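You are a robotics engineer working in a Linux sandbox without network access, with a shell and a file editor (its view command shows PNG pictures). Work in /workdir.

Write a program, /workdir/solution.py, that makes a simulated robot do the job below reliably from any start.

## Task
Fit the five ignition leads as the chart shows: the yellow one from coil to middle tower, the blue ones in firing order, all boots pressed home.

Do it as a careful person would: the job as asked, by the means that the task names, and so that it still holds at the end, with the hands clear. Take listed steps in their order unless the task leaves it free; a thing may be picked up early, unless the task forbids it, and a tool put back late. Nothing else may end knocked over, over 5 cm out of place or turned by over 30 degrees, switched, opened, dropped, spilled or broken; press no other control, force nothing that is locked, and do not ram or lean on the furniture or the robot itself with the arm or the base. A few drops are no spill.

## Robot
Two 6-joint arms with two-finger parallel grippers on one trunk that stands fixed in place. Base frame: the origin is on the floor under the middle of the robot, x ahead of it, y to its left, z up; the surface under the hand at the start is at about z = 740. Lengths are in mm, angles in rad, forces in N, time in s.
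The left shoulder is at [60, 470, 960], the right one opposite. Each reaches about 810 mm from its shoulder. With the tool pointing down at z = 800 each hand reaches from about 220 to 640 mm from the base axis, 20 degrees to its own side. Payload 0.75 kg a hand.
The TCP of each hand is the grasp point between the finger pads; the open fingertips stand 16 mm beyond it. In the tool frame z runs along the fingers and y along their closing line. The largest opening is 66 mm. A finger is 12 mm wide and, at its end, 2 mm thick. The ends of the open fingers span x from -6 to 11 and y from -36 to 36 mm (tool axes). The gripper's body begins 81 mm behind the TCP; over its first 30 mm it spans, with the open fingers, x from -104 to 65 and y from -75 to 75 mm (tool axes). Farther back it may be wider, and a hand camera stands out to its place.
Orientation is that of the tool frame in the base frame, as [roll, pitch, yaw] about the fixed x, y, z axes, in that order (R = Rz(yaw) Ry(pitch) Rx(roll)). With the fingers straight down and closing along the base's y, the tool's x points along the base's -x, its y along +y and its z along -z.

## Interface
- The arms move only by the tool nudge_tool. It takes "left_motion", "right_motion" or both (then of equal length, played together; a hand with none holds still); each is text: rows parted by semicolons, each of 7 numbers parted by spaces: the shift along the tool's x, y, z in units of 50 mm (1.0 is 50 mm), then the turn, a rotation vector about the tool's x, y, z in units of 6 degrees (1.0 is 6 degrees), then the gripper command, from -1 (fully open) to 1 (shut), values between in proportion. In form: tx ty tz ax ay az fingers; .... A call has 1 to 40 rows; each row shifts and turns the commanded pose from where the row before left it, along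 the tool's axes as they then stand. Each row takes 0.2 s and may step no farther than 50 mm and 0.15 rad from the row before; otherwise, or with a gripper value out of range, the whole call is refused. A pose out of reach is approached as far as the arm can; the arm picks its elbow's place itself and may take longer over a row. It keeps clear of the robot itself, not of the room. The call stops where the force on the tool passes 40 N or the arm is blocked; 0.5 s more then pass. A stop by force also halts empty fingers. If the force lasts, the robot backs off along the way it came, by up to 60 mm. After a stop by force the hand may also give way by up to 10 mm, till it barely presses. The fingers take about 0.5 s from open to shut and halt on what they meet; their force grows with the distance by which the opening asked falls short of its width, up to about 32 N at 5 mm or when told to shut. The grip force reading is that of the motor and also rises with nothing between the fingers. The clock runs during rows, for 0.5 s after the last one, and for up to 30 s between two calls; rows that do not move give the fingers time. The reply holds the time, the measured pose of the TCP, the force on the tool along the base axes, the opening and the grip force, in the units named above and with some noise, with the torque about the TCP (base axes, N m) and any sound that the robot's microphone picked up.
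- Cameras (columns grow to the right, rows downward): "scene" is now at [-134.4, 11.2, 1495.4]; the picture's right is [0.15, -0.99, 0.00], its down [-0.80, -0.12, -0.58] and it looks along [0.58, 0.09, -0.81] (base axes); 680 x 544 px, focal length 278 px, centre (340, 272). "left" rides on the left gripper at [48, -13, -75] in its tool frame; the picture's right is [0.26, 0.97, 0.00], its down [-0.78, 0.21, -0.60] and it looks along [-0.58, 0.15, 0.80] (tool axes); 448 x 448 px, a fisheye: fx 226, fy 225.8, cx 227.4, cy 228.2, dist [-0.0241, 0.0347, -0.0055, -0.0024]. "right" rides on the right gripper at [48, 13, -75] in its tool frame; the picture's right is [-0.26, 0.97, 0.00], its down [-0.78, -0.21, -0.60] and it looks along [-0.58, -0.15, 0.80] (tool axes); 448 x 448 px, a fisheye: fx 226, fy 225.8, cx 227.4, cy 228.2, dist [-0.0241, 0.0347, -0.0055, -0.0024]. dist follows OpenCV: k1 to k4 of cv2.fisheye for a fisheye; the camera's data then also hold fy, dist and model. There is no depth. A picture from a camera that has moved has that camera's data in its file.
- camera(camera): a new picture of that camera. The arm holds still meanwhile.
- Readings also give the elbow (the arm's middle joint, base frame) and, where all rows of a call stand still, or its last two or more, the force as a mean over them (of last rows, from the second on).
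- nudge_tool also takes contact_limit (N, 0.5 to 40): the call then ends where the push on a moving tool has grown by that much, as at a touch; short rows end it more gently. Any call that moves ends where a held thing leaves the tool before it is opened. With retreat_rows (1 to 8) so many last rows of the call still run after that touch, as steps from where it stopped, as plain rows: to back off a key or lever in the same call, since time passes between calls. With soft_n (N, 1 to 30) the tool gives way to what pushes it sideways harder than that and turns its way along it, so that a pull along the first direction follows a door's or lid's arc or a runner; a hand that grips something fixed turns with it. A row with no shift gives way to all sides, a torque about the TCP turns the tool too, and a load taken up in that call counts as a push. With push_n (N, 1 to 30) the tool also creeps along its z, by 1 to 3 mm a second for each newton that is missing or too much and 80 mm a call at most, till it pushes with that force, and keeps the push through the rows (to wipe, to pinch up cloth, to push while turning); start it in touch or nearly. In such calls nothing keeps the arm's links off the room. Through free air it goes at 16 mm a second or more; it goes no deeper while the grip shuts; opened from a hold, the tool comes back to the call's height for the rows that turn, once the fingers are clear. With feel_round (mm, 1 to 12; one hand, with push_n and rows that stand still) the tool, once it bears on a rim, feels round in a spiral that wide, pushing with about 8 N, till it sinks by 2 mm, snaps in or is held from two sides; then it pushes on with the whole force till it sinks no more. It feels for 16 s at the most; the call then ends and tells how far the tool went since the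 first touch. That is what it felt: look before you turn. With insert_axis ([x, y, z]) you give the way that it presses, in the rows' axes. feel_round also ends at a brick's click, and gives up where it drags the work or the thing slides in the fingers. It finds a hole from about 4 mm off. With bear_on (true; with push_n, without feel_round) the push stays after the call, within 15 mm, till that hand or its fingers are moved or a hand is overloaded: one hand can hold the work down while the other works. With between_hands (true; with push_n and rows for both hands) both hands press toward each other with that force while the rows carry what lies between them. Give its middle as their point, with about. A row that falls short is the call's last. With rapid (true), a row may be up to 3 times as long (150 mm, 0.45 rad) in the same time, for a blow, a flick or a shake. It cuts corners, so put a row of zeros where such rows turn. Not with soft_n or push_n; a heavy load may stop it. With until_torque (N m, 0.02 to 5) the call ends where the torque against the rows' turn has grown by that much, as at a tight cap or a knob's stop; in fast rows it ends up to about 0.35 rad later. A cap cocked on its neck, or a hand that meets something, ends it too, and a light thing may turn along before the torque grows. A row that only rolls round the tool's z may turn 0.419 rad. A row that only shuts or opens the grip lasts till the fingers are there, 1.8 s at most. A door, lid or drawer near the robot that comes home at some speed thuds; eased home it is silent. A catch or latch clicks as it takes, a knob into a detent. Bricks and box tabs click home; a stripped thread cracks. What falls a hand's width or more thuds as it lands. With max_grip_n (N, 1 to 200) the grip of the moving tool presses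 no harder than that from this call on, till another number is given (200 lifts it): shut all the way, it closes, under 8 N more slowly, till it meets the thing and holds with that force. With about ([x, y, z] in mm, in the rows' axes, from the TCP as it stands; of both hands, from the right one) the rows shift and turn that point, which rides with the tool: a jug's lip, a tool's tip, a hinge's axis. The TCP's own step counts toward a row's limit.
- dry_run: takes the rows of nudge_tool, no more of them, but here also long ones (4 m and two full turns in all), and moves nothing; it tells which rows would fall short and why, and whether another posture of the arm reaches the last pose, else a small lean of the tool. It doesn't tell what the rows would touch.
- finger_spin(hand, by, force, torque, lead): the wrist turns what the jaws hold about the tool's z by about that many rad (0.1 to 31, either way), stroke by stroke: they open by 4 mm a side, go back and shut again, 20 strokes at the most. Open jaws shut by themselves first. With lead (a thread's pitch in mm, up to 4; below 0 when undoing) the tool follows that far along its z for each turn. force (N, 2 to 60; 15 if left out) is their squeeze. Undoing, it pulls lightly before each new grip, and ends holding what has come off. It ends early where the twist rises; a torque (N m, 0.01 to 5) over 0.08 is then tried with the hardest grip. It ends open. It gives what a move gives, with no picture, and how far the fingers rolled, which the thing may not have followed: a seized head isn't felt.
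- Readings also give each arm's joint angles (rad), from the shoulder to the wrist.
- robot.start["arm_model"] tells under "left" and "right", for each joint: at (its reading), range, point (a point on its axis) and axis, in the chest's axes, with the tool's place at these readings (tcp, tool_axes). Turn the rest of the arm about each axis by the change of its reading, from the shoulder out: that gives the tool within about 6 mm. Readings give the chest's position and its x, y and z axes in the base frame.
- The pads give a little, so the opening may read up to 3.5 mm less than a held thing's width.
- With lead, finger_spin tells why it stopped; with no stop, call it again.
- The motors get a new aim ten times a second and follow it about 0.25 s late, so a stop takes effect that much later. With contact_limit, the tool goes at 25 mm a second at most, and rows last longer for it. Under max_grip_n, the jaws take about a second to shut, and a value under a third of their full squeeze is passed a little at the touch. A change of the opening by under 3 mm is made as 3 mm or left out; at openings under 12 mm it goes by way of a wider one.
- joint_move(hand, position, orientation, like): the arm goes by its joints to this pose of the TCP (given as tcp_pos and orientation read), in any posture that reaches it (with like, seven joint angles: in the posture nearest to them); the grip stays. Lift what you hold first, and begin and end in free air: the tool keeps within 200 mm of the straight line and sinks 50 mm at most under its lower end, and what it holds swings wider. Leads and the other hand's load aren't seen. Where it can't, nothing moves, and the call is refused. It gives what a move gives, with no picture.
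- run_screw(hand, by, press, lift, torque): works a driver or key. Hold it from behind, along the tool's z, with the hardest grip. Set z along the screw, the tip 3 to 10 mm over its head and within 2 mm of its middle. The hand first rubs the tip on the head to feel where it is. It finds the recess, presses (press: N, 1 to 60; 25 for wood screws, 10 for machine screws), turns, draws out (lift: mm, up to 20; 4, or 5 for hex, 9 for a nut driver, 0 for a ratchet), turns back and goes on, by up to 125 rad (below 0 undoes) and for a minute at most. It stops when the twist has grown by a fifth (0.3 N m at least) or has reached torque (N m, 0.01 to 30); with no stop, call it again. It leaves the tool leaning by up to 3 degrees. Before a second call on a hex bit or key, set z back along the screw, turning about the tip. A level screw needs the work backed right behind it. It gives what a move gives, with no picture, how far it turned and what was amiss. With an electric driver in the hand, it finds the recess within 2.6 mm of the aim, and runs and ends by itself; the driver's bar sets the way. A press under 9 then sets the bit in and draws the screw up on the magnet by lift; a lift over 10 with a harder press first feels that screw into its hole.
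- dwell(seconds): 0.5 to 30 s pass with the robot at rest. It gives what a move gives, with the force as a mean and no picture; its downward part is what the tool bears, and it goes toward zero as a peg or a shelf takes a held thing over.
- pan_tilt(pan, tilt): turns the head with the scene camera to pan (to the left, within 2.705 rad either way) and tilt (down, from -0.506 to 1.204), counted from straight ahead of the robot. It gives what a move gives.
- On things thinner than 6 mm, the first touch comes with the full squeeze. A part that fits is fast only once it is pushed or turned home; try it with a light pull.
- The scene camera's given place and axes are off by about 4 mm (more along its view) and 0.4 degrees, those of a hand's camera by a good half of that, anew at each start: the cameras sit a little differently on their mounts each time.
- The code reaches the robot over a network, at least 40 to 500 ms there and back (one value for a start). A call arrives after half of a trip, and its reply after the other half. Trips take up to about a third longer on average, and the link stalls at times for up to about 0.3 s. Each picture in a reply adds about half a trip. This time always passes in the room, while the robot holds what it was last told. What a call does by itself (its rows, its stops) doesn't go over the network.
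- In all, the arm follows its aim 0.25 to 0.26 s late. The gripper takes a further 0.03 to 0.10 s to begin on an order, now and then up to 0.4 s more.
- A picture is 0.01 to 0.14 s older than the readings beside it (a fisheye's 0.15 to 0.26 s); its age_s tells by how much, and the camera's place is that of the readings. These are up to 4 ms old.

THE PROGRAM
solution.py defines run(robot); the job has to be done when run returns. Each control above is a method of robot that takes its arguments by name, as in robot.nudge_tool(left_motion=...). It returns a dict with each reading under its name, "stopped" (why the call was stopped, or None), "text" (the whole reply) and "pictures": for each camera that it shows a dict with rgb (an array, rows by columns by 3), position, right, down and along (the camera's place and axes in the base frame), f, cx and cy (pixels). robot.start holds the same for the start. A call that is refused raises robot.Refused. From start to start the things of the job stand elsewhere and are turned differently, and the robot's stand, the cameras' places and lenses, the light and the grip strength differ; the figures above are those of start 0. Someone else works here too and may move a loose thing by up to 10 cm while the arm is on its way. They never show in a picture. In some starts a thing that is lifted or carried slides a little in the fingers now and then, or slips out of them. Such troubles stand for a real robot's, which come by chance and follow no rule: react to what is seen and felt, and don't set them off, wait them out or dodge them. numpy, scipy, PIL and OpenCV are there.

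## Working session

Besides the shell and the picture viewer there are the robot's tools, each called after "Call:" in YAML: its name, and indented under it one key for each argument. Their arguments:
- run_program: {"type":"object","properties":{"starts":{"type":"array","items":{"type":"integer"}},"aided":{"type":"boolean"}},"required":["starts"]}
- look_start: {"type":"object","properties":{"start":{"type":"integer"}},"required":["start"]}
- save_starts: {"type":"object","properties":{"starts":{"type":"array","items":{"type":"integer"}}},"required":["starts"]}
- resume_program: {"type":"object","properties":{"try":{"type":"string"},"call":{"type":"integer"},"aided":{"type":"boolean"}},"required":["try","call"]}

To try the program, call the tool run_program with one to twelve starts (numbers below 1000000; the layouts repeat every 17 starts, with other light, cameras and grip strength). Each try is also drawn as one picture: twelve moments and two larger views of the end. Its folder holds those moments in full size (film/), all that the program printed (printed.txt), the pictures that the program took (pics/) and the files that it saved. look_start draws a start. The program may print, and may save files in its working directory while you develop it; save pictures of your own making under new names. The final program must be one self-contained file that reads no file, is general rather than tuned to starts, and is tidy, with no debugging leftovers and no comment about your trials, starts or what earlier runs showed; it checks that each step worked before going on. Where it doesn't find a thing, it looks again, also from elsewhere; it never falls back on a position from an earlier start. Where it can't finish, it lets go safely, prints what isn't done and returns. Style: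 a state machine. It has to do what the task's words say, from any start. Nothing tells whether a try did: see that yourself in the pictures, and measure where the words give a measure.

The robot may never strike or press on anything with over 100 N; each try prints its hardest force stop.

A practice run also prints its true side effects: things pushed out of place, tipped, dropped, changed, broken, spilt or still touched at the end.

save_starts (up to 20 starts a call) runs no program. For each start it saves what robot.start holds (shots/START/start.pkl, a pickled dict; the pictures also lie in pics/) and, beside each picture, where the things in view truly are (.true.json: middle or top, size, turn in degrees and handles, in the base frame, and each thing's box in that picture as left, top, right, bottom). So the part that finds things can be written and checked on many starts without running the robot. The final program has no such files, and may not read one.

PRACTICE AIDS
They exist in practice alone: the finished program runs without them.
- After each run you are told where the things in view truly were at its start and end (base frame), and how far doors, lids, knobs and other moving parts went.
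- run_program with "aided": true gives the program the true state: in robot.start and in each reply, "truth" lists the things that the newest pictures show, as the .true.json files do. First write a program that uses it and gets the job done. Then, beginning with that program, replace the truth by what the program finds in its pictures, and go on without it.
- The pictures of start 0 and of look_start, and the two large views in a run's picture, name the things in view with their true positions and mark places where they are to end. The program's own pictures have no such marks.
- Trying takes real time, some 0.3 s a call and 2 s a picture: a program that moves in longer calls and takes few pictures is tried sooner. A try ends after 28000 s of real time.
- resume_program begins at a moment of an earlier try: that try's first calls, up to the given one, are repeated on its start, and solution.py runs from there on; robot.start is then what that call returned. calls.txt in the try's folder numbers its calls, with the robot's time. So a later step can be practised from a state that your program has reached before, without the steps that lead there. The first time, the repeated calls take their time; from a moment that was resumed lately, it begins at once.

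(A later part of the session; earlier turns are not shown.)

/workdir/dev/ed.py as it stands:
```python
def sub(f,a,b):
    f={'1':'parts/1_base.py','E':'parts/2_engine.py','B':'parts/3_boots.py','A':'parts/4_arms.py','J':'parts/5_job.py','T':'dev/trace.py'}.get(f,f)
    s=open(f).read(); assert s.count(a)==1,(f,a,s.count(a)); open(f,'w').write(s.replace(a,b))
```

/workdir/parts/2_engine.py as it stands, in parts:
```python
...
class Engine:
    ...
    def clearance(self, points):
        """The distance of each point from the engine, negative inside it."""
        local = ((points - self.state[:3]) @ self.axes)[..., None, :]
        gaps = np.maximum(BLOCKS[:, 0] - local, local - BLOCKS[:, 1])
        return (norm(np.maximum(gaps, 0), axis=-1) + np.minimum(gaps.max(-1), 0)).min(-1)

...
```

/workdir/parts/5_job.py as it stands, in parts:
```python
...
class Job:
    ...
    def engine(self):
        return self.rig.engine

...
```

```bash
cd /workdir && cat parts/3_boots.py
```

```text
# ---------------------------------------------------------------- boots and leads

# For each kind of boot: the radius and length of its nose, of its body, and its whole length.
SHAPES = {'plug': (6.15, 28., 9.5, 28., 66.), 'tower': (3.95, 14., 8., 28., 52.)}
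CABLES = {'lead 1': 500, 'lead 2': 420, 'lead 3': 420, 'lead 4': 330, 'coil lead': 240}
CLEAR, FAINT = .62, .48     # the likeness of a boot that is plain to see on the table, and of one that is not


def tints(view):
    """How dark, how blue and how yellow each pixel is, from 0 to 1."""
    if not hasattr(view, 'tints'):
        r, g, b = np.moveaxis(cv2.GaussianBlur(view.rgb, (0, 0), .5), -1, 0)
        bright = np.maximum(r, b)
        view.tints = {'dark': ramp(bright, 100, 50),
                      'blue': ramp((b - r) / (b + r + 20), .14, .36) * ramp(b, 40, 70),
                      'yellow': ramp((g - b) / (g + b + 20), .22, .38) * ramp(r, 35, 65)}
    return view.tints


class Boot:
    """A boot of a kind on a cable of a colour, with the place of its tip and the way that points."""

    def __init__(self, kind, colour, tip, axis, likeness=0.):
        self.kind, self.colour, self.likeness = kind, colour, likeness
        self.tip, self.axis = np.array(tip, float), unit(axis)
        self.nose_radius, self.nose, self.radius, self.body, self.length = SHAPES[kind]

    def at(self, depth):
        """The point on the axis so far behind the tip."""
        return self.tip - np.multiply.outer(depth, self.axis)

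    @property
    def waist(self):
        """Where the fingers take it."""
        return self.at(self.nose + self.body / 2 + 1)

    def placed(self, place, axes):
        """The boot in the base frame, if its pose is given in the frame of a tool."""
        return Boot(self.kind, self.colour, place + axes @ self.tip, axes @ self.axis, self.likeness)

    def shifted(self, shift):
        return self.placed(shift, np.eye(3))

    def relative_to(self, place, axes):
        return self.placed(-place @ axes, axes.T)

    def probes(self):
        """Where a picture should show what, as (tint, weight, rows of depth and side offset); the body first."""
        body = self.nose + self.body * np.array([.15, .4, .65, .9])
        nose = self.nose * np.array([.2, .45, .7])
        cable = self.length + np.array([4, 10, 16])
        beside = np.r_[grid(body, [-self.radius - 4, self.radius + 4]),
                       grid(nose[:2], [-self.nose_radius - 4, self.nose_radius + 4])]
        brass = self.kind == 'tower'
        return (('dark', .35, grid(body, self.radius * np.array([-.65, 0, .65]))),
                ('dark', .1, grid([self.length - 6], [0])),
                ('yellow' if brass else 'dark', .25, grid(nose, self.nose_radius * np.array([-.35, .35]))),
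                ('dark', -.35, beside),
                ('dark', -.2, grid([-5, 3 if brass else -8], [0])),
                (self.colour, .5, grid(cable, [0])),
                (self.colour, -.2, grid(cable, [-9, 9])))

    def likenesses(self, view, tips, axis):
        """How well such a boot matches the picture with its tip at each of the places; 1 at best."""
        side = unit(np.cross(axis, tips - view.place))[:, None]
        score, rubber = -.2, None
        for tint, weight, rows in self.probes():
            pixels = view.pixels(tips[:, None] - rows[:, :1] * axis + rows[:, 1:] * side)
            value = read_pixels(tints(view)[tint], pixels)
            if rubber is None:
                rubber = read_pixels(view.level, pixels).mean(1, keepdims=True)
            elif tint == 'dark' and weight < 0:     # a dark ground does no harm if the boot is darker still
                value *= ramp(read_pixels(view.level, pixels) - rubber, .65, .2)
            score = score + weight * value.mean(1)
        return score

    def cover(self, view):
        """The share of the body's place in the picture that rubber or cable fills."""
        rows, side = self.probes()[0][2], unit(np.cross(self.axis, self.tip - view.place))
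        points = self.at(rows[:, 0]) + rows[:, 1:] * side / 2
        return np.max([view.sample(image, points) for image in tints(view).values()], axis=0).mean()

    def search(self, views, shifts, axes):
        """The best match among the given shifts of the waist and ways of pointing."""
        best = None
        for axis in axes:
            tips = self.waist + shifts + norm(self.tip - self.waist) * axis
            score = np.mean([self.likenesses(view, tips, axis) for view in views], axis=0)
            if best is None or score.max() > best.likeness:
                best = Boot(self.kind, self.colour, tips[score.argmax()], axis, score.max())
        return best

    def outline(self, eye):
        """Points on the outline as seen from eye, its outward normals, and which of them are rubber."""
        gap = across(self.tip - eye, self.axis)
        away, side = unit(gap), unit(np.cross(self.axis, gap))
        slant = (self.at(self.nose) - eye) @ self.axis / norm(gap)
        near = -1 if slant > 0 else 1
        brass = self.kind == 'tower'
        bare = self.nose - 1.5 - max(slant, 0) * self.radius
        flanks = [(s, self.nose_radius, not brass) for s in np.linspace(4, max(bare, 5), 5)]
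        flanks += [(s, self.radius, True) for s in self.nose + np.linspace(2, self.body - 2, 12)]
        flanks += [(self.length - s, 4 + .13 * s, True) for s in (1.5, 3, 4.5)]
        rims = [(self.nose, self.radius, True, near * np.array([.35, .5, .62]), 1),
                (self.length, 4., True, -np.array([.85, 1]), -1)]
        rims.append((.5, self.nose_radius - (1.7 if brass else .7), not brass, near * np.array([.6, .8, .95]), 1))
        marks = []
        for sign in (-1, 1):
            for s, radius, rubber in flanks:
                lean = radius / norm(gap)
                out = sign * np.sqrt(1 - lean ** 2) * side - lean * away
                marks.append((self.at(s) + radius * out, out, rubber))
            for s, radius, rubber, cosines, way in rims:
                for c in cosines:
                    out = c * away + sign * np.sqrt(1 - c * c) * side
                    point = self.at(s) + radius * out
                    normal = unit(np.cross(np.cross(self.axis, out), point - eye))
                    marks.append((point, normal * np.sign(normal @ self.axis) * way, rubber))
        return [np.array(column) for column in zip(*marks)]

    def edges(self, view, reach):
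        """The outline with, for each point, how far out the picture's edge lies (mm) and its weight."""
        points, normals, rubber = self.outline(view.place)
        pitch = norm(points - view.place, axis=1) / view.focal[0]
        steps = np.arange(-reach - 2.5, reach + 2.6, .25)
        probes = points[:, None] + (pitch[:, None] * normals)[:, None] * steps[:, None]
        rgb = view.sample(view.rgb, probes)
        inside = np.where(rubber[:, None], view.sample(tints(view)['dark'], probes), 1)
        rise = norm(rgb[:, 14:-6] - rgb[:, 6:-14], axis=2) * inside[:, :-20]
        steps = steps[10:-10]
        peak = (rise * np.exp(-.5 * (steps / reach) ** 2)).argmax(1)
        close = np.abs(steps - steps[peak, None]) < 1.1
        strength = (rise * close).max(1)
        share = np.maximum(rise - .75 * strength[:, None], 0) * close + 1e-9
        shift = share @ steps / share.sum(1)
        weight = ramp(strength, 15, 60) * view.sees(points) * (np.abs(shift) < reach - .4) * np.where(rubber, 1, .6)
        if view.gripping:
            weight *= np.abs(points[:, 0] - 2) > 8.5
        return points, normals, shift * pitch, weight / pitch

    def agreement(self, view):
        """The share of the outline that lies on edges in the picture; its ends count most."""
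        points, normals, shift, weight = self.edges(view, 2)
        worth = 1 + 2 * np.abs(normals @ self.axis)
        strength = weight * norm(points - view.place, axis=1) / view.focal[0]
        hit = np.minimum(strength / .6, 1) * np.exp(-(shift / .6) ** 2)
        return hit @ worth / worth.sum()

    def fit(self, views, pins=(), loose=10., steady=1.):
        """Draws the pose onto the edges in the views; it is taken to be within loose (mm) and steady (rad).

        Each pin is (depth, normal, level, tolerance): that point of the axis lies about in that plane.
        """
        boot = Boot(self.kind, self.colour, self.tip, self.axis)
        pins = [*pins, *((depth, normal, self.at(depth) @ normal, loose)
                         for depth in (0, self.length) for normal in np.eye(3))]
        for reach in (5, 5, 4, 3, 2.5, 2, 2):
            rows, misses = [], []
            for view in views:
                points, normals, shift, weight = boot.edges(view, reach)
                weight = weight / .5 / np.sqrt(1 + (shift * weight / (.3 * reach)) ** 2)
                rows.append(np.c_[normals, np.cross(points - boot.tip, normals)] * weight[:, None])
                misses.append(shift * weight)
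            for depth, normal, level, tolerance in pins:
                rows.append(np.r_[normal, np.cross(-depth * boot.axis, normal)][None] / tolerance)
                misses.append([(level - boot.at(depth) @ normal) / tolerance])
            rows.append(np.eye(6)[3:] / steady)
            misses.append(np.cross(boot.axis, self.axis) / steady)
            step = np.linalg.lstsq(np.concatenate(rows), np.concatenate(misses), rcond=None)[0]
            boot.tip, boot.axis = boot.tip + step[:3], turn(step[3:]) @ boot.axis
        boot.likeness = np.mean([boot.likenesses(view, boot.tip[None], boot.axis) for view in views])
        return boot


def find_held(boot, view):
    """Measures a boot between the fingers, where it may have slid or swivelled; all in the tool's frame."""
    fits = [(boot.agreement(view) + .06, boot)]
    for slide, swivel in grid([0, -4, 4, -8, 8], [0, -.2, .2]):
        axis = about_y(swivel) @ boot.axis
        guess = Boot(boot.kind, boot.colour, boot.waist + slide * boot.axis + norm(boot.tip - boot.waist) * axis, axis)
        guess = guess.fit([view], [(s, LEFT, 0, 1.5) for s in (boot.nose, boot.length)], loose=2)
        fits.append((guess.agreement(view) - .04 * bool(slide or swivel), guess))
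    agreement, boot = max(fits, key=lambda fit: fit[0])
    return Boot(boot.kind, boot.colour, boot.tip, boot.axis, agreement)


def find_in_air(boot, views, shifts, ways, steady):
    """Looks for a boot among shifts and ways of pointing; the outline decides between nearer and farther ones."""
    depths = shifts @ unit(boot.waist - views[0].place)
    fits = [boot.search(views, layer, ways).fit(views, steady=steady)
            for layer in np.array_split(shifts[np.argsort(depths)], 7)]
    for fit in fits:
        fit.likeness = (fit.likeness + np.mean([fit.agreement(view) for view in views])) / 2
    return max(fits, key=lambda fit: fit.likeness)


def find_lying(boot, views, table, reach):
    """Looks for a boot on the table within reach of where it is thought to lie; every way round if in doubt."""
    steps = np.arange(-reach, reach + 1, 1.5)
    way, span = np.arctan2(boot.axis[1], boot.axis[0]), 24 if boot.likeness > CLEAR else 180
    found = boot.search(views, grid(steps, steps, [table + boot.radius - boot.waist[2]]),
                        [heading(way + rad(a)) for a in range(-span, span + 1, 6)])
    return found.fit(views, [(s, UP, table + boot.radius + .3, 1.) for s in (boot.nose, boot.nose + boot.body)])


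class TableMap:
    """The boots and cables that a picture of the scene shows on the table."""

    PITCH = 2.5

    def __init__(self, view, engine, least):
        self.view = view
        before = engine.at(grid(np.arange(-250, -80, 10), np.arange(-250, 450, 10), [TABLE]))
        r, g, b = np.moveaxis(view.rgb / np.median(view.sample(view.rgb, before), axis=0), -1, 0)
        view.tints = {'dark': ramp(np.maximum(r, b), .68, .3), 'blue': ramp(b - r, .12, .55),
                      'yellow': ramp(g - b, .1, .4)}
        xs, ys = np.arange(190, engine.state[0] + 80, self.PITCH), np.arange(-640, 640, self.PITCH)
        self.cells = grid(xs, ys, [engine.table + 6]).reshape(len(xs), len(ys), 3)
        x, y, _ = np.moveaxis((self.cells - engine.state[:3]) @ engine.axes, -1, 0)
        bare = (x < BLOCKS[0, 0, 0]) | (y > BLOCKS[0, 1, 1] + 5) | (y < BLOCKS[0, 0, 1] - np.maximum(x, 0) - 15)
        self.maps = {name: view.sample(image, self.cells) * bare for name, image in view.tints.items()}
        wood = view.sample(ramp(r, .6, .8) * ramp(np.abs(b - r), .3, .2), self.cells - 6 * UP)
        self.ys, self.edge = ys, xs[(cv2.blur(wood, (81, 1)) > .5).argmax(0)]
        self.boots = [boot for boot in self.find_boots(least) if self.margin(boot.waist) > -25]

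    def margin(self, place):
        """How far a place is from the table's front edge."""
        return place[0] - np.interp(place[1], self.ys, self.edge)

    def at_edge(self, boot):
        return min(self.margin(boot.tip), self.margin(boot.at(boot.length))) < 25

    def landing(self, boot):
        """The boot as it should lie: along the table and farther in, with as little in the way as may be."""
        margins = np.arange(65, 150, 5)
        places = boot.waist + np.outer(margins - self.margin(boot.waist), AHEAD)
        patches = places[:, None] + grid(np.arange(-18, 19, 3), np.arange(-40, 41, 5), [-4])
        clutter = np.max([self.view.sample(image, patches) for image in self.view.tints.values()], axis=0).mean(1)
        place, axis = places[(clutter + margins / 1000).argmin()], np.copysign(1, boot.axis[1]) * LEFT
        return Boot(boot.kind, boot.colour, place + norm(boot.tip - boot.waist) * axis, axis)

    def find_boots(self, least):
        """What each dark blot may be, the likeliest first, down to a least likeness."""
        dark = cv2.GaussianBlur(self.maps['dark'], (0, 0), 2.5)
        peaks = (dark == cv2.dilate(dark, np.ones((7, 7)))) & (dark > cv2.blur(dark, (21, 21)) + .25)
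        steps = np.arange(-10, 11, 2.)
        boots = []
        for place in self.cells[peaks]:
            readings = []
            for kind, colour in (('plug', 'blue'), ('tower', 'blue'), ('tower', 'yellow')):
                boot = Boot(kind, colour, place, AHEAD)
                boot = boot.search([self.view], place + 3 * UP - boot.waist + grid(steps, steps, [0]),
                                   [heading(a) for a in rad(np.arange(0, 360, 7.5))])
                boot.likeness += .12 * (kind == 'tower')      # from afar the brass hardly shows
                readings.append(boot)
            best = max(boot.likeness for boot in readings)
            boots += [boot for boot in readings if boot.likeness > max(least, best - .06)]
        return sorted(boots, key=lambda boot: -boot.likeness)

    def cables(self, colour, starts, ends):
        """For each start and end boot, the length of the cable between them and how unlikely it is."""
        seen = np.maximum(self.maps[colour], .6 * self.maps['dark'])
        bare = (1 - cv2.dilate(seen, np.ones((2, 2)))).ravel() ** 2
        index = np.arange(seen.size).reshape(seen.shape)
        links = [(index[1:-1, 1:-1].ravel(), np.roll(index, step, (0, 1))[1:-1, 1:-1].ravel(), norm(step))
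                 for step in ((0, 1), (1, 0), (1, 1), (1, -1))]
        a, b = (np.concatenate([link[k] for link in links]) for k in (0, 1))
        cost = np.concatenate([size * (1 + 6 * (bare[i] + bare[j])) for i, j, size in links])
        graph = coo_matrix((cost, (a, b)), (seen.size, seen.size))
        cells = self.cells.reshape(-1, 3)

        def root(boot):
            return norm(cells - boot.at(boot.length + 8), axis=1).argmin()

        lengths, doubts = np.zeros((2, len(starts), len(ends)))
        for i, start in enumerate(starts):
            before = dijkstra(graph, directed=False, indices=root(start), return_predecessors=True)[1]
            for j, end in enumerate(ends):
                route = [root(end)]
                while before[route[-1]] >= 0:
                    route.append(before[route[-1]])
                line = cells[np.array(route)[np.linspace(0, len(route) - 1, len(route) // 10 + 2).astype(int)]]
                ways = np.r_[[-end.axis], unit(np.diff(line, axis=0)), [start.axis]]
                lengths[i, j] = norm(np.diff(line, axis=0), axis=1).sum() + 16
                doubts[i, j] = bare[route].sum() / 4 + (norm(np.diff(ways, axis=0), axis=1) ** 2).sum() * 2
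        return lengths, doubts

    def ends_of(self, lead, loose):
        """The boots that may belong to a lead, as (chance, boot), when the loose leads are known."""
        if lead == 'coil lead':
            return [(1., boot) for boot in self.boots if boot.colour == 'yellow']
        due = [CABLES[name] for name in loose if name != 'coil lead']
        plugs, towers = ([boot for boot in self.boots if (boot.kind, boot.colour) == (kind, 'blue')][:len(due) + 1]
                         for kind in ('plug', 'tower'))
        lengths, doubts = self.cables('blue', plugs, towers)
        size = len(due) + 1
        misfit = np.full((len(due), size, size), 14.)
        misfit[:, :len(plugs), :len(towers)] = np.minimum(
            3 * np.log1p(((lengths - np.array(due)[:, None, None]) / 15) ** 2) + doubts, 16)
        picks = np.array(list(itertools.permutations(range(size), len(due))))
        total = sum(misfit[k][np.ix_(picks[:, k], picks[:, k])] for k in range(len(due)))
        chance = np.exp(total.min() - total)
        chance /= chance.sum()
        owned = picks[:, np.equal(due, CABLES[lead])]
        return [(chance.sum(1 - side) @ (owned == k).any(1), boot)
                for side, boots in enumerate((plugs, towers)) for k, boot in enumerate(boots)]


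def crowding(view, boot):
    """How much of other boots and cables lies where the fingers have to come down: 0 to 1."""
    side = np.cross(UP, boot.axis)
    spots = grid(np.arange(-7, 8, 2.), (boot.radius + np.array([4., 7, 10])))
    points = boot.waist - 4 * UP + spots[:, :1] * boot.axis + np.multiply.outer([-1, 1], spots[:, 1:] * side)
    return np.max([view.sample(image, points) for image in tints(view).values()], axis=0).mean(1).max()
```

```bash
cd /workdir && cat parts/1_base.py parts/2_engine.py; cat dev/faults.py dev/hooks.py; cat build.sh tr.sh
```

```text
"""Fits the five ignition leads: coil to middle tower, and the plug leads in firing order.

The arms are first calibrated against the holes and bolts of the engine.  Each lead is then
lifted by one boot till it hangs free, the other hand takes the hanging end, and the boots are
steered into their holes by the hand cameras and pressed till they click.
Lengths are in mm, angles in rad, and all places in the base frame unless said otherwise.
"""
import contextlib
import copy
import functools
import itertools
import re

import cv2
import numpy as np
from scipy.optimize import least_squares
from scipy.sparse import coo_matrix
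from scipy.sparse.csgraph import dijkstra
from scipy.spatial.transform import Rotation

rad = np.radians
norm = np.linalg.norm
AHEAD, LEFT, UP = np.eye(3)


# ---------------------------------------------------------------- geometry

def unit(v):
    v = np.asarray(v, float)
    return v / np.maximum(norm(v, axis=-1, keepdims=True), 1e-12)


def turn(vector):
    return Rotation.from_rotvec(vector).as_matrix()


def turn_vector(matrix):
    return Rotation.from_matrix(matrix).as_rotvec()


def about_y(a):
    return np.array([[np.cos(a), 0, np.sin(a)], [0, 1, 0], [-np.sin(a), 0, np.cos(a)]])


def about_z(a):
    return np.array([[np.cos(a), -np.sin(a), 0], [np.sin(a), np.cos(a), 0], [0, 0, 1]])


def heading(azimuth):
    return np.array([np.cos(azimuth), np.sin(azimuth), 0])


def across(v, axis):
    """The part of v that is square to the unit vector axis."""
    return v - axis * np.sum(v * axis, axis=-1, keepdims=True)


def grip_axes(tip, side, tilt):
    """Tool axes for a boot that points along tip.

    The fingers come in along side, leaning toward the tip by tilt; the tip is on the camera's side.
    """
    side = unit(across(side, tip))
    x = np.cos(tilt) * tip - np.sin(tilt) * side
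    z = np.sin(tilt) * tip + np.cos(tilt) * side
    return np.array([x, np.cross(z, x), z]).T


def facing(azimuth, dip):
    """Tool axes with the fingers toward azimuth, dip below level, and the camera underneath."""
    return grip_axes(-UP, heading(azimuth), dip)


def grid(*axes):
    return np.stack(np.meshgrid(*axes, indexing='ij'), -1).reshape(-1, len(axes))


class Chain:
    """Closed-form kinematics of a waist, shoulder, elbow and three-axis wrist."""

    def __init__(self, model, chest):
        points = np.array(model['point'])
        upper, reach = points[3] - points[1], points[5] - points[1]
        self.shoulder = points[1] + chest
        self.sense = np.sign(model['axis'][0][2])
        self.upper, self.fore = norm(upper), norm(points[5] - points[3])
        self.hand = norm(model['tcp'] - points[5])
        self.bend = np.arccos(upper[2] / self.upper) * np.sign(upper[:2] @ reach[:2]) - model['at'][1]
        self.low, self.high = np.delete(model['range'], 2, axis=0).T

    def links(self, q):
        waist = about_z(self.sense * q[0])
        fore = waist @ about_y(q[1] + q[2])
        rolled = fore @ about_z(self.sense * q[3])
        elbow = self.shoulder + self.upper * (waist @ about_y(q[1] + self.bend))[:, 2]
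        wrist = elbow + self.fore * fore[:, 2]
        return waist, fore, rolled, elbow, wrist, rolled @ about_y(q[4]) @ about_z(self.sense * q[5])

    def pose(self, q):
        *_, wrist, axes = self.links(q)
        return wrist + self.hand * axes[:, 2], axes

    def levers(self, q, point):
        """How far a point that rides with the tool moves per radian of each joint (3 x 6)."""
        waist, fore, rolled, elbow, wrist, axes = self.links(q)
        spins = [self.sense * UP, waist[:, 1], waist[:, 1],
                 self.sense * fore[:, 2], rolled[:, 1], self.sense * axes[:, 2]]
        pivots = np.array([self.shoulder, self.shoulder, elbow, wrist, wrist, wrist])
        return np.cross(spins, point - pivots).T

    def joints(self, place, axes):
        """The posture with the elbow up and the wrist bent forward; stretched if out of reach."""
        w = place - self.hand * axes[:, 2] - self.shoulder
        elbow = np.arccos(np.clip((w @ w - self.upper ** 2 - self.fore ** 2) / (2 * self.upper * self.fore), -1, 1))
        lift = (np.arctan2(np.hypot(w[0], w[1]), w[2])
                - np.arctan2(self.fore * np.sin(elbow), self.upper + self.fore * np.cos(elbow)))
        waist = np.arctan2(w[1], w[0])
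        m = (about_z(waist) @ about_y(lift + elbow)).T @ axes
        return np.array([self.sense * waist, lift - self.bend, elbow + self.bend,
                         self.sense * np.arctan2(m[1, 2], m[0, 2]), np.arccos(np.clip(m[2, 2], -1, 1)),
                         self.sense * np.arctan2(m[2, 1], -m[2, 0])])

    def slack(self, q):
        """How far a posture is from the joint limits and from a straight elbow or wrist."""
        return min((q - self.low).min(), (self.high - q).min(), q[2] - self.bend - .2, q[4] - .2)


class View:
    """A picture with the place and axes of its camera."""

    gripping = False    # whether these are in the frame of a tool whose fingers hold a boot

    def __init__(self, picture):
        self.rgb = np.asarray(picture['rgb'], np.float32)
        self.place = np.array(picture['position'], float)
        u, _, v = np.linalg.svd(np.array([picture['right'], picture['down'], picture['along']]).T)
        self.axes = u @ v
        self.focal = np.array([picture['f'], picture.get('fy', picture['f'])])
        self.centre = np.array([picture['cx'], picture['cy']]) - .5
        self.fisheye = picture['dist'] if picture.get('model') == 'fisheye' else None

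    def level(self):
        """The logarithm of each pixel's brightness."""
        return np.log(cv2.GaussianBlur(self.rgb.max(2), (0, 0), .7) + 6)

    def from_tool(self, place, axes):
        """This view in the frame of the tool that holds a boot before it."""
        view = copy.copy(self)
        view.place, view.axes, view.gripping = (self.place - place) @ axes, axes.T @ self.axes, True
        return view

    def pixels(self, points):
        p = (points - self.place) @ self.axes
        if self.fisheye is None:
            scale = 1 / np.maximum(p[..., 2], 1e-6)
        else:
            radius = np.hypot(p[..., 0], p[..., 1]) + 1e-9
            angle = np.minimum(np.arctan2(radius, p[..., 2]), 1.5)
            scale = angle * np.polyval([*self.fisheye[::-1], 1], angle * angle) / radius
        return self.centre + self.focal * p[..., :2] * scale[..., None]

    def sample(self, image, points):
        """The values of an image of this view at an array of points with two or more dimensions."""
        return read_pixels(image, self.pixels(points))

    def sees(self, points, margin=1.02):
        """Whether points lie within the lens's field."""
        pixel = self.pixels(points)
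        inside = ((pixel > 3) & (pixel < np.array(self.rgb.shape[1::-1]) - 4)).all(-1)
        return inside & (unit(points - self.place) @ self.axes[:, 2] > np.cos(margin))


def read_pixels(image, pixels):
    flat = pixels.reshape(-1, 2).astype(np.float32)
    rows = np.resize(flat, (len(flat) // 1024 + 1, 1024, 2))
    values = cv2.remap(image, rows, None, cv2.INTER_LINEAR)
    return values.reshape(-1, *image.shape[2:])[:len(flat)].reshape(pixels.shape[:-1] + image.shape[2:])


def ramp(value, low, high):
    return np.clip((value - low) / (high - low), 0, 1).astype(np.float32)


# ---------------------------------------------------------------- the engine
# Its own frame has the origin on the floor under the middle tower, and the axes of the base.

TABLE = 740.
BLACK, PALE, GREY = (20, 19, 20), (150, 140, 142), (105, 103, 105)
RED, BROWN = (160, 40, 40), (115, 52, 42)
RINGS = {'well': ((6.3, BLACK), (7.6, PALE), (11, RED)),
         'tower': ((4.2, BLACK), (5.3, PALE), (8, BROWN)),
         'port': ((11, BLACK), (14, GREY)),
         'bolt': ((3.8, (125, 110, 110)), (6.5, RED))}
FIRING_ORDER = (1, 3, 4, 2)
MARKS = {'middle tower': ('tower', (0, 0, 836)), 'coil': ('tower', (5, -111.7, 848))}
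for step, number in enumerate(FIRING_ORDER):
    MARKS[f'tower {number}'] = 'tower', 34.9 * heading(rad(45 - 90 * step)) + 836 * UP
    MARKS[f'plug {number}'] = 'well', (0, 434.6 - 80 * number, 818.1)
    MARKS[f'port {number}'] = 'port', (-55.7, 434.6 - 80 * number, 764.2)
for number, along in enumerate((374.6, 294.6, 234.6, 174.6, 94.6)):
    MARKS[f'bolt {number}'] = 'bolt', (-47.6, along, 788.3)
# Boxes round the plate, the head, its cover, the cap and the coil, with room for fitted boots.
BLOCKS = np.array([[(-67, -160, 700), (67, 424, 748)], [(-56, 68, 700), (56, 402, 789)],
                   [(-43, 78, 700), (43, 391, 819)], [(-12, 100, 700), (12, 370, 890)],
                   [(-47, -47, 700), (47, 47, 817)], [(-34, -34, 700), (34, 34, 890)],
                   [(-18, -135, 700), (28, -89, 832)], [(-4, -121, 700), (14, -103, 900)]], float)


def ring_template(kind):
    """A zero-mean picture of a round mark, its mask and its pitch in mm per pixel."""
    outer, ground = RINGS[kind][-1]
    pitch = outer / 18
    radius = np.hypot(*np.mgrid[-18:19, -18:19]) * pitch
    template = np.ones(radius.shape + (3,)) * ground
    for edge, colour in RINGS[kind][-2::-1]:
        template += ramp(edge - radius, -1.25 * pitch, 1.25 * pitch)[..., None] * (colour - template)
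    mask = radius <= outer
    template = (template - template[mask].mean(0)) * mask[..., None]
    return (template / norm(template)).astype(np.float32), mask.astype(np.float32), pitch


class Engine:
    """Where the engine stands, and how its round marks are found in pictures."""

    def __init__(self, x, y, yaw):
        self.state = np.array([x, y, 0., yaw])

    @property
    def axes(self):
        return about_z(self.state[3])

    @property
    def table(self):
        return TABLE + self.state[2]

    def at(self, local):
        return self.state[:3] + np.asarray(local, float) @ self.axes.T

    def mark(self, name):
        return self.at(MARKS[name][1])

    def clearance(self, points):
        """The distance of each point from the engine, negative inside it."""
        local = ((points - self.state[:3]) @ self.axes)[..., None, :]
        gaps = np.maximum(BLOCKS[:, 0] - local, local - BLOCKS[:, 1])
        return (norm(np.maximum(gaps, 0), axis=-1) + np.minimum(gaps.max(-1), 0)).min(-1)

    @classmethod
    def find(cls, view):
        """Finds the red cover in a picture of the scene; None if it is not there."""
        r, g, b = np.moveaxis(view.rgb + 8, -1, 0)
        red = ramp(r / np.maximum(g, b), 1.6, 2.3) * ramp(r, 60, 90)
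        dark = cv2.GaussianBlur(ramp(view.rgb.max(2), 130, 20), (0, 0), .8)
        run = np.linspace(88, 381, 12)
        cues = [(red, 1, grid([-30, -15, 12], run, [815])),
                (red, -1, np.r_[grid([46], run, [815]), grid([-58], run, [762]), grid([-25, 0, 25], [66, 403], [815])]),
                (dark, 1, np.array([place for kind, place in MARKS.values() if kind in ('well', 'port')]))]

        def match(places, yaws):
            score = np.array([sum(weight * view.sample(image, places[:, None] + points @ about_z(yaw).T).mean(1)
                                  for image, weight, points in cues) for yaw in yaws])
            k, i = np.unravel_index(score.argmax(), score.shape)
            return score[k, i], places[i], yaws[k]

        _, place, yaw = match(grid(np.arange(380, 720, 6.), np.arange(-400, 150, 6.), [0]), rad(np.arange(-12, 13, 3)))
        near = np.arange(-12, 12.1, 1)
        score, place, yaw = match(place + grid(near, near, [0]), yaw + rad(near / 4))
        return cls(place[0], place[1], yaw) if score > .9 else None

    def plane(self, name):
        """Two axes in the face of a mark."""
        return self.axes.T[1:] if MARKS[name][0] == 'port' else self.axes.T[:2]

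    def shows(self, view, name):
        """Whether a mark faces the camera and is large enough to be measured."""
        kind, ray = MARKS[name][0], self.mark(name) - view.place
        outward = -self.axes[:, 0] if kind == 'port' else UP
        return (view.sees(self.mark(name)) and -unit(ray) @ outward > .22
                and RINGS[kind][0][0] / norm(ray) * view.focal[0] > 2.5)

    def spots(self, view, name, reach):
        """Places within reach of a mark that look like it, as (likeness, place), best first."""
        template, mask, pitch = ring_template(MARKS[name][0])
        half = int(reach / pitch) + 2
        steps = np.arange(-half - 18, half + 19) * pitch
        u, v = self.plane(name)
        patch = view.sample(view.rgb, self.mark(name) + steps[:, None, None] * u + steps[None, :, None] * v)
        patch -= patch.mean((0, 1))

        def slide(image, kernel):
            return cv2.matchTemplate(np.ascontiguousarray(image), kernel, cv2.TM_CCORR)

        spread = slide((patch ** 2).sum(2), mask) - sum(slide(patch[..., c], mask) ** 2 for c in range(3)) / mask.sum()
        likeness = slide(patch, template) / np.sqrt(np.maximum(spread, 0) + 25 * mask.sum())
        peaks = (likeness == cv2.dilate(likeness, np.ones((9, 9)))) & (likeness > .6)
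        found = []
        for i, j in np.argwhere(peaks[1:-1, 1:-1]) + 1:
            a, b, c = np.transpose([likeness[i - 1:i + 2, j], likeness[i, j - 1:j + 2]])
            shift = np.array([i, j]) - half + (a - c) / (2 * (a - 2 * b + c) - 1e-9)
            found.append((likeness[i, j], self.mark(name) + pitch * (shift[0] * u + shift[1] * v)))
        return sorted(found, key=lambda spot: -spot[0])[:4]

    def sight(self, view, reach):
        """The rays, in the camera's axes, to the marks that show close to where they are expected."""
        rays = {}
        for name in MARKS:
            if self.shows(view, name):
                for _, place in self.spots(view, name, reach)[:1]:
                    rays[name] = unit(place - view.place) @ view.axes
        return rays

    def sight_widely(self, view):
        """As sight, for a camera that may be several degrees off: takes the rays that agree on a turn."""
        spots = [(name, likeness, place) for name in MARKS if self.shows(view, name)
                 for likeness, place in self.spots(view, name, 15 + .16 * norm(self.mark(name) - view.place))]
        due = unit([self.mark(name) - view.place for name, _, _ in spots])
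        seen = unit([place - view.place for _, _, place in spots])
        worth = np.array([likeness - .4 for _, likeness, _ in spots])
        best = np.zeros(len(spots))
        for pair in map(list, itertools.combinations(range(len(spots)), 2)):
            u, _, v = np.linalg.svd(due[pair].T @ seen[pair] + .02 * np.eye(3))
            if np.trace(u @ v) > 1 + 2 * np.cos(.2):
                votes = worth * np.exp(-(norm(due - seen @ (u @ v).T, axis=1) / .035) ** 2)
                best = max(best, votes, key=np.sum)
        return {spots[i][0]: seen[i] @ view.axes for i in np.argsort(best) if best[i] > .1}



# ======== fault injection (development only)
def lose(s,*arms):
    for a in arms: a.opening=30
    s.rig.send({a:[] for a in arms},rest=6)
    for a in arms: a.opening=0
    s.rig.send({a:[] for a in arms},rest=3)
    raise Setback('INJECTED slip '+' '.join(f'{a.side} {a.width}' for a in arms))
def strikes(s): s.strikes=2; raise Setback('INJECTED strikes')
def pop(s): s.rig.popped=True
PLANS={'A':{('lead 1','catch'):lambda s:lose(s,s.holder),('lead 3','seat_first'):lambda s:lose(s,s.left),('coil lead','pass_on'):lambda s:lose(s,s.left),
            ('lead 2','seat_second'):pop,('lead 4','seat_second'):strikes},
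       'B':{('lead 1','seat_second'):lambda s:lose(s,s.left),('lead 3','seat_first'):lambda s:lose(s,s.right),('coil lead','seat_second'):lambda s:lose(s,s.right),
            ('lead 2','seat_second'):lambda s:lose(s,s.busy[-1]),('lead 4','seat_first'):lambda s:lose(s,s.left,s.right)}}
PLAN={}
def inject(n):
    def before(s):
        f=PLAN.pop((s.lead,n),None)
        if f: f(s)
    wrap(Job,n,before=before)
for n in 'catch seat_first pass_on seat_second'.split(): inject(n)
_run=run
def run(robot):
    p=np.array(robot.start['left_tcp_pos'])
    k=min(WHO,key=lambda w:norm(np.array(w[0])-p))[1]; PLAN.update(PLANS[k]); _print('plan',k); _run(robot)
PATIENCE=16
WHO=[([265.7, 117.0, 1077.6],'A'),([330.2, 127.9, 997.6],'B'),([342.3, 91.2, 996.8],'B'),([340.1, 100.2, 1035.1],'A')]

# ======== development only
import pickle, time
np.set_printoptions(precision=2, suppress=True, linewidth=220)
LOG = []
class Spy:
    def __init__(s, robot): s.r = robot; s.start = robot.start; s.Refused = robot.Refused; s.n = 0; s.truth = robot.start.get('truth'); s.t = 0
    def __getattr__(s, name):
        f = getattr(s.r, name)
        def call(**kw):
            r = f(**kw); s.n += 1; s.last = r if 't' in r else getattr(s, 'last', None); s.t = r.get('t', s.t)
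            if name == 'camera': s.truth = r.get('truth')
            extra = [l for l in r['text'].split('\n') if not l.startswith(('left_', 'right_', 'chest', 'head', 't:', 'stops so')) and 'joints allow' not in l]
            if extra and name != 'camera': print('      [%d]' % s.n, extra)
            return r
        return call
    def boots(s):
        t = s.truth; t = t['things'] if isinstance(t, dict) else (t or [])
        return [b for b in t if 'boot' in b['name']]
def keep(tag, view, **kw):
    d = dict(view.__dict__); d['rgb'] = view.rgb.astype(np.uint8)
    LOG.append(dict(tag=tag, view={k: v for k, v in d.items() if k in ('rgb', 'place', 'axes', 'focal', 'centre', 'fisheye', 'posture')}, **kw))
def save(): pickle.dump(LOG, open('log.pkl', 'wb'))
#!/bin/bash
# build.sh [dev files...]
cd /workdir; cat parts/*.py > solution.py; for f in "$@"; do cat dev/$f.py >> solution.py; done; python3 -m py_compile solution.py
#!/bin/bash
# tr.sh RUN [lines before]: context of each setback
for d in runs/$1*; do echo "## $d feel: $(grep feel_in $d/trace.txt | awk '{printf "%s%s ", substr($2,1,1), $4}')"; 
grep -v "nudge miss\|^      \[[0-9]*\] \['heard: snap\|   spot\|   bends" $d/trace.txt | grep -B${2:-3} '^[a-z_]*: ' | cut -c1-${3:-125}; done
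```

```bash
cd /workdir && cp -r parts parts_bak9 && PYTHONPATH=dev python3 - <<'E'
from ed import sub
sub('J', """            if found.likeness < .4 or last and""", """            found.likeness *= self.engine.clearance(found.waist) > 31     # else it is one of the seated boots
            if found.likeness < .4 or last and""")
E
./build.sh hooks trace faults && awk 'length>120' parts/*.py && cat dev/trace.py | head -60
```

```text
def truth_near(robot,p):
    B=robot.boots()
    if not B: return None
    b=min(B,key=lambda b:norm(np.array(b['centre'])-p)); return b['centre'],b['yaw'],b['tilt']
OUT=[]
def say(*a): OUT.append(' '.join(str(x) for x in a))
def wrap(cls,name,after=None,before=None):
    f=getattr(cls,name) if cls else globals()[name]
    def g(*a,**k):
        if before: before(*a,**k)
        r=f(*a,**k)
        if after: after(r,*a,**k)
        return r
    g.__name__=name
    if cls: setattr(cls,name,g)
    else: globals()[name]=g
def bk(b): return dict(tip=b.tip.copy(),axis=b.axis.copy(),kind=b.kind,colour=b.colour,likeness=b.likeness)
def pitch(b): return round(float(np.degrees(np.arctan2(b.axis[2],b.axis[0]))),1)
for n in ('survey choose pick draw_in hang catch turn_over carry seat_first pass_on seat_second recover press_again unplug lay_down inspect give_up').split():
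    if hasattr(Job,n): wrap(Job,n,before=lambda s,n=n: say('==',n,s.todo[:1],'call',s.rig.robot.n,'t',s.rig.robot.t))
wrap(Job,'choose',lambda r,s: r and r.__name__=='pick' and say('   chose',s.holder.side,s.target.kind,s.target.waist,np.degrees(s.pick_slant(s.holder,s.target)),'landing',s.landing and s.landing.waist))
wrap(Job,'confirm',before=lambda s,h,V: (say('   stands',h,[round(float(s.fitted(h).cover(v)),2) for v in V]),[keep('stands',v,hole=h,E=s.engine.state.copy(),**bk(s.fitted(h))) for v in V if len(V)==1 or h in('plug 1','coil')]))
wrap(Job,'table_map',lambda r,s: keep('scene',r.view,boots=[bk(b) for b in r.boots],n=s.rig.robot.n))
wrap(None,'find_lying',lambda r,b,v,*a: (say('   lying',r.waist,round(r.likeness,2),'crowd',round(float(crowding(v[0],r)),2)),keep('lying',v[0],**bk(r))))
wrap(Job,'grip',lambda r,s,a,*x: say('   grip',a.side,a.width,a.held.waist,pitch(a.held)))
wrap(Rig,'look',lambda r,s,a: setattr(s,'lastview',r))
wrap(Job,'watch',lambda r,s,a,b,*x: (say('   watch',r[0].waist-b.waist,round(r[0].likeness,2)),keep('watch',r[1],**bk(r[0]))))
wrap(Job,'find_hanging',lambda r,s,a,b,*x: r and (say('   hung',r.waist-b.waist,r.axis,round(r.likeness,2),truth_near(s.rig.robot,r.waist)),keep('hung',s.rig.lastview,**bk(r))))
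wrap(None,'find_held',lambda r,b,v: (say('   gauge',r.tip,pitch(r),round(r.likeness,2)),keep('held',v,**bk(r))))
wrap(Job,'gauge',lambda r,s,a: setattr(r,'gauged',1))
def _nudge(r,s,a,p,ax,force=(0,0,0)):
    now=getattr(JOB[0],'now',None); at=about_z(-now[1])@(a.boot().tip-s.engine.mark(now[0])) if now and a.held else ''
    say('      nudge miss',r-p,'F',-force[2],s.robot.last[a.side+'_contact_force'],at,'click' if s.clicked else '')
JOB=[]; FR=[]
def _send(r,s,aims,rest=0):
    for a in aims: FR.append((a.side,a.q.copy(),s.robot.last[a.side+'_contact_force']))
wrap(Rig,'follow',_send)
wrap(Job,'push',before=lambda s,a,az,f: len(f)>5 and say('   again',len(f)))
wrap(Job,'feel_in',lambda r,s,a,*x: say('   feel_in',r,'nudges',s.rig.robot.n-s.n0),before=lambda s,*x: setattr(s,'n0',s.rig.robot.n))
wrap(Job,'recover',before=lambda s: (setattr(s,'now',None),say('   bends',[round(np.degrees(a.q[2]-a.chain.bend)) for a in s.rig.arms],[(a.pose()[0],a.width) for a in s.rig.arms]),keep('scene',s.rig.scene(),boots=[],after='trouble')))
wrap(Rig,'nudge',_nudge)
def _seat0(s,a,h): az=s.approach(a,h); s.now=h,az; say('   seat',h,round(np.degrees(az))); s.rig.clicked=False
wrap(Job,'seat',before=_seat0)
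def _letgo(s,a):
    if getattr(s,'now',None) and s.now[0] in s.seated:
        h,az=s.now; s.now=None; d=a.boot().tip-s.engine.mark(h); say('   SEATED',h,a.side,'tip-hole along/side/z',about_z(-az)@d,'axis',about_z(-az)@a.boot().axis)
wrap(Job,'let_go',before=_letgo)
_print=print
def print(*a): say(*a); (_print(str(' '.join(map(str,a)))[:90]) if not (str(a[0]).startswith('      [') or 'is fitted' in str(a[0])) else None)
def run(robot):
    robot=Spy(robot)
    try:
        job=Job(robot); JOB.append(job); job.run()
    except Exception:
        import traceback; print(traceback.format_exc())
    keep('scene',job.rig.scene(),boots=[],n=robot.n)
    LOG.append(dict(tag='fr',fr=FR)); save(); open('trace.txt','w').write('\n'.join(OUT))

wrap(Engine,'spots',lambda r,s,v,n,reach: getattr(v,'gauged',0) and say('   spot',n,[(round(float(l),2),p-s.mark(n)) for l,p in r[:1]]))
```

Call:
run_program:
  starts: [13,5]
  aided: true

```text
start 13: the program ran to its end; ended at 622 s after 291 calls; force stops 1, the hardest at 40 N; side effects: ig lead1 a on the floor; ig lead1 b on the floor; picture: runs/035_start13/film.png
truly, at the start (base frame, mm): blue plug lead middle [359.0, -150.0, 748.0]; plug boot middle [468.0, 102.0, 756.0], turned -33.0 degrees; tower boot middle [330.0, -418.0, 748.0], turned -180.0 degrees; blue plug lead middle [341.0, 50.0, 744.0]; plug boot middle [319.0, 289.0, 749.0], turned -177.0 degrees; tower boot middle [356.0, -184.0, 748.0], turned 180.0 degrees; blue plug lead middle [392.0, -160.0, 744.0]; plug boot middle [399.0, 81.0, 749.0], turned 179.0 degrees; tower boot middle [384.0, -394.0, 748.0], turned 178.0 degrees; blue plug lead middle [466.0, 126.0, 745.0]; plug boot middle [476.0, 321.0, 749.0], turned 177.0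 degrees; tower boot middle [455.0, -63.0, 748.0], turned 177.0 degrees; yellow coil lead middle [468.0, -333.0, 745.0]; tower boot middle [472.0, -189.0, 748.0], turned 178.0 degrees; tower boot middle [464.0, -477.0, 748.0], turned 178.0 degrees
truly, at the end (base frame, mm): blue plug lead middle [347.0, 7.0, 36.0]; plug boot middle [284.0, 38.0, 11.0], turned 120.0 degrees; tower boot middle [215.0, -31.0, 50.0], turned -64.0 degrees; blue plug lead middle [380.0, 13.0, 744.0]; plug boot middle [330.0, 245.0, 749.0], turned -160.0 degrees; tower boot middle [368.0, -217.0, 748.0], turned 168.0 degrees; blue plug lead middle [399.0, -162.0, 744.0]; plug boot middle [400.0, 78.0, 749.0], turned -175.0 degrees; tower boot middle [384.0, -396.0, 748.0], turned 176.0 degrees; blue plug lead middle [469.0, 125.0, 745.0]; plug boot middle [476.0, 321.0, 749.0], turned 177.0 degrees; tower boot middle [456.0, -63.0, 748.0], turned 173.0 degrees; yellow coil lead middle [468.0, -333.0, 745.0]; tower boot middle [472.0, -189.0, 748.0], turned 178.0 degrees; tower boot middle [464.0, -477.0, 748.0], turned 178.0 degrees
plan A
catch: INJECTED slip left 16.1
seat_second: the boot is not to be made out in the left fingers
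seat_second: the boot is not to be made out in the left fingers
seat_second: the boot is not to be made out in the left fingers
turn_over: stopped in row 33 (left hand): the force on the tool passed its limit at 40 N (
carry: stopped in row 26 (left hand): the arm was blocked; the commanded pose is now the m
carry: stopped in row 9 (left hand): the arm was blocked; the commanded pose is now the me
lay_down: stopped in row 10 (left hand): the arm was blocked; the commanded pose is now th
lay_down: an arm fell short
pick: the boot is not where it was seen
pick: the boot is not where it was seen
pick: the boot is not where it was seen
pick: the boot is not where it was seen
choose: no boot of lead 1 is in sight and in reach
choose: no boot of lead 1 is in sight and in reach
choose: no boot of lead 1 is in sight and in reach
not done: lead 1, lead 3, coil lead, lead 2, lead 4

start 5: the program ran to its end; ended at 1498 s after 779 calls; force stops 0; side effects: none; picture: runs/035_start5/film.png
truly, at the start (base frame, mm): blue plug lead middle [299.0, -135.0, 744.0]; plug boot middle [286.0, 145.0, 749.0], turned -176.0 degrees; tower boot middle [326.0, -408.0, 748.0], turned -171.0 degrees; blue plug lead middle [362.0, -21.0, 744.0]; plug boot middle [382.0, 219.0, 751.0], turned 176.0 degrees; tower boot middle [350.0, -255.0, 748.0], turned 178.0 degrees; blue plug lead middle [384.0, -124.0, 746.0]; plug boot middle [429.0, 111.0, 750.0], turned 153.0 degrees; tower boot middle [364.0, -357.0, 748.0], turned 176.0 degrees; blue plug lead middle [399.0, 185.0, 745.0]; plug boot middle [378.0, 380.0, 749.0], turned -174.0 degrees; tower boot middle [417.0, -3.0, 748.0], turned -174.0 degrees; yellow coil lead middle [412.0, -284.0, 745.0]; tower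 boot middle [395.0, -141.0, 748.0], turned -174.0 degrees; tower boot middle [432.0, -426.0, 748.0], turned -172.0 degrees
truly, at the end (base frame, mm): blue plug lead middle [557.0, 21.0, 954.0]; plug boot middle [525.0, 175.0, 821.0], turned -156.0 degrees; tower boot middle [550.0, -155.0, 846.0], turned 23.0 degrees; blue plug lead middle [530.0, -23.0, 945.0]; plug boot middle [525.0, 95.0, 821.0], turned -152.0 degrees; tower boot middle [500.0, -155.0, 846.0], turned 23.0 degrees; blue plug lead middle [556.0, -91.0, 950.0]; plug boot middle [525.0, 15.0, 821.0], turned -166.0 degrees; tower boot middle [550.0, -205.0, 846.0], turned 12.0 degrees; blue plug lead middle [514.0, -134.0, 932.0]; plug boot middle [525.0, -65.0, 821.0], turned -86.0 degrees; tower boot middle [500.0, -205.0, 846.0], turned -68.0 degrees; yellow coil lead middle [537.0, -239.0, 926.0]; tower boot middle [530.0, -292.0, 858.0], turned -75.0 degrees; tower boot middle [525.0, -180.0, 846.0], turned 24.0 degrees
plan B
seat_second: INJECTED slip left 0.0
seat_first: INJECTED slip right 0.0
seat_second: INJECTED slip right 0.0
seat_second: INJECTED slip left 0.0
seat_first: INJECTED slip left 5.5 right 5.0
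all five leads are fitted
```

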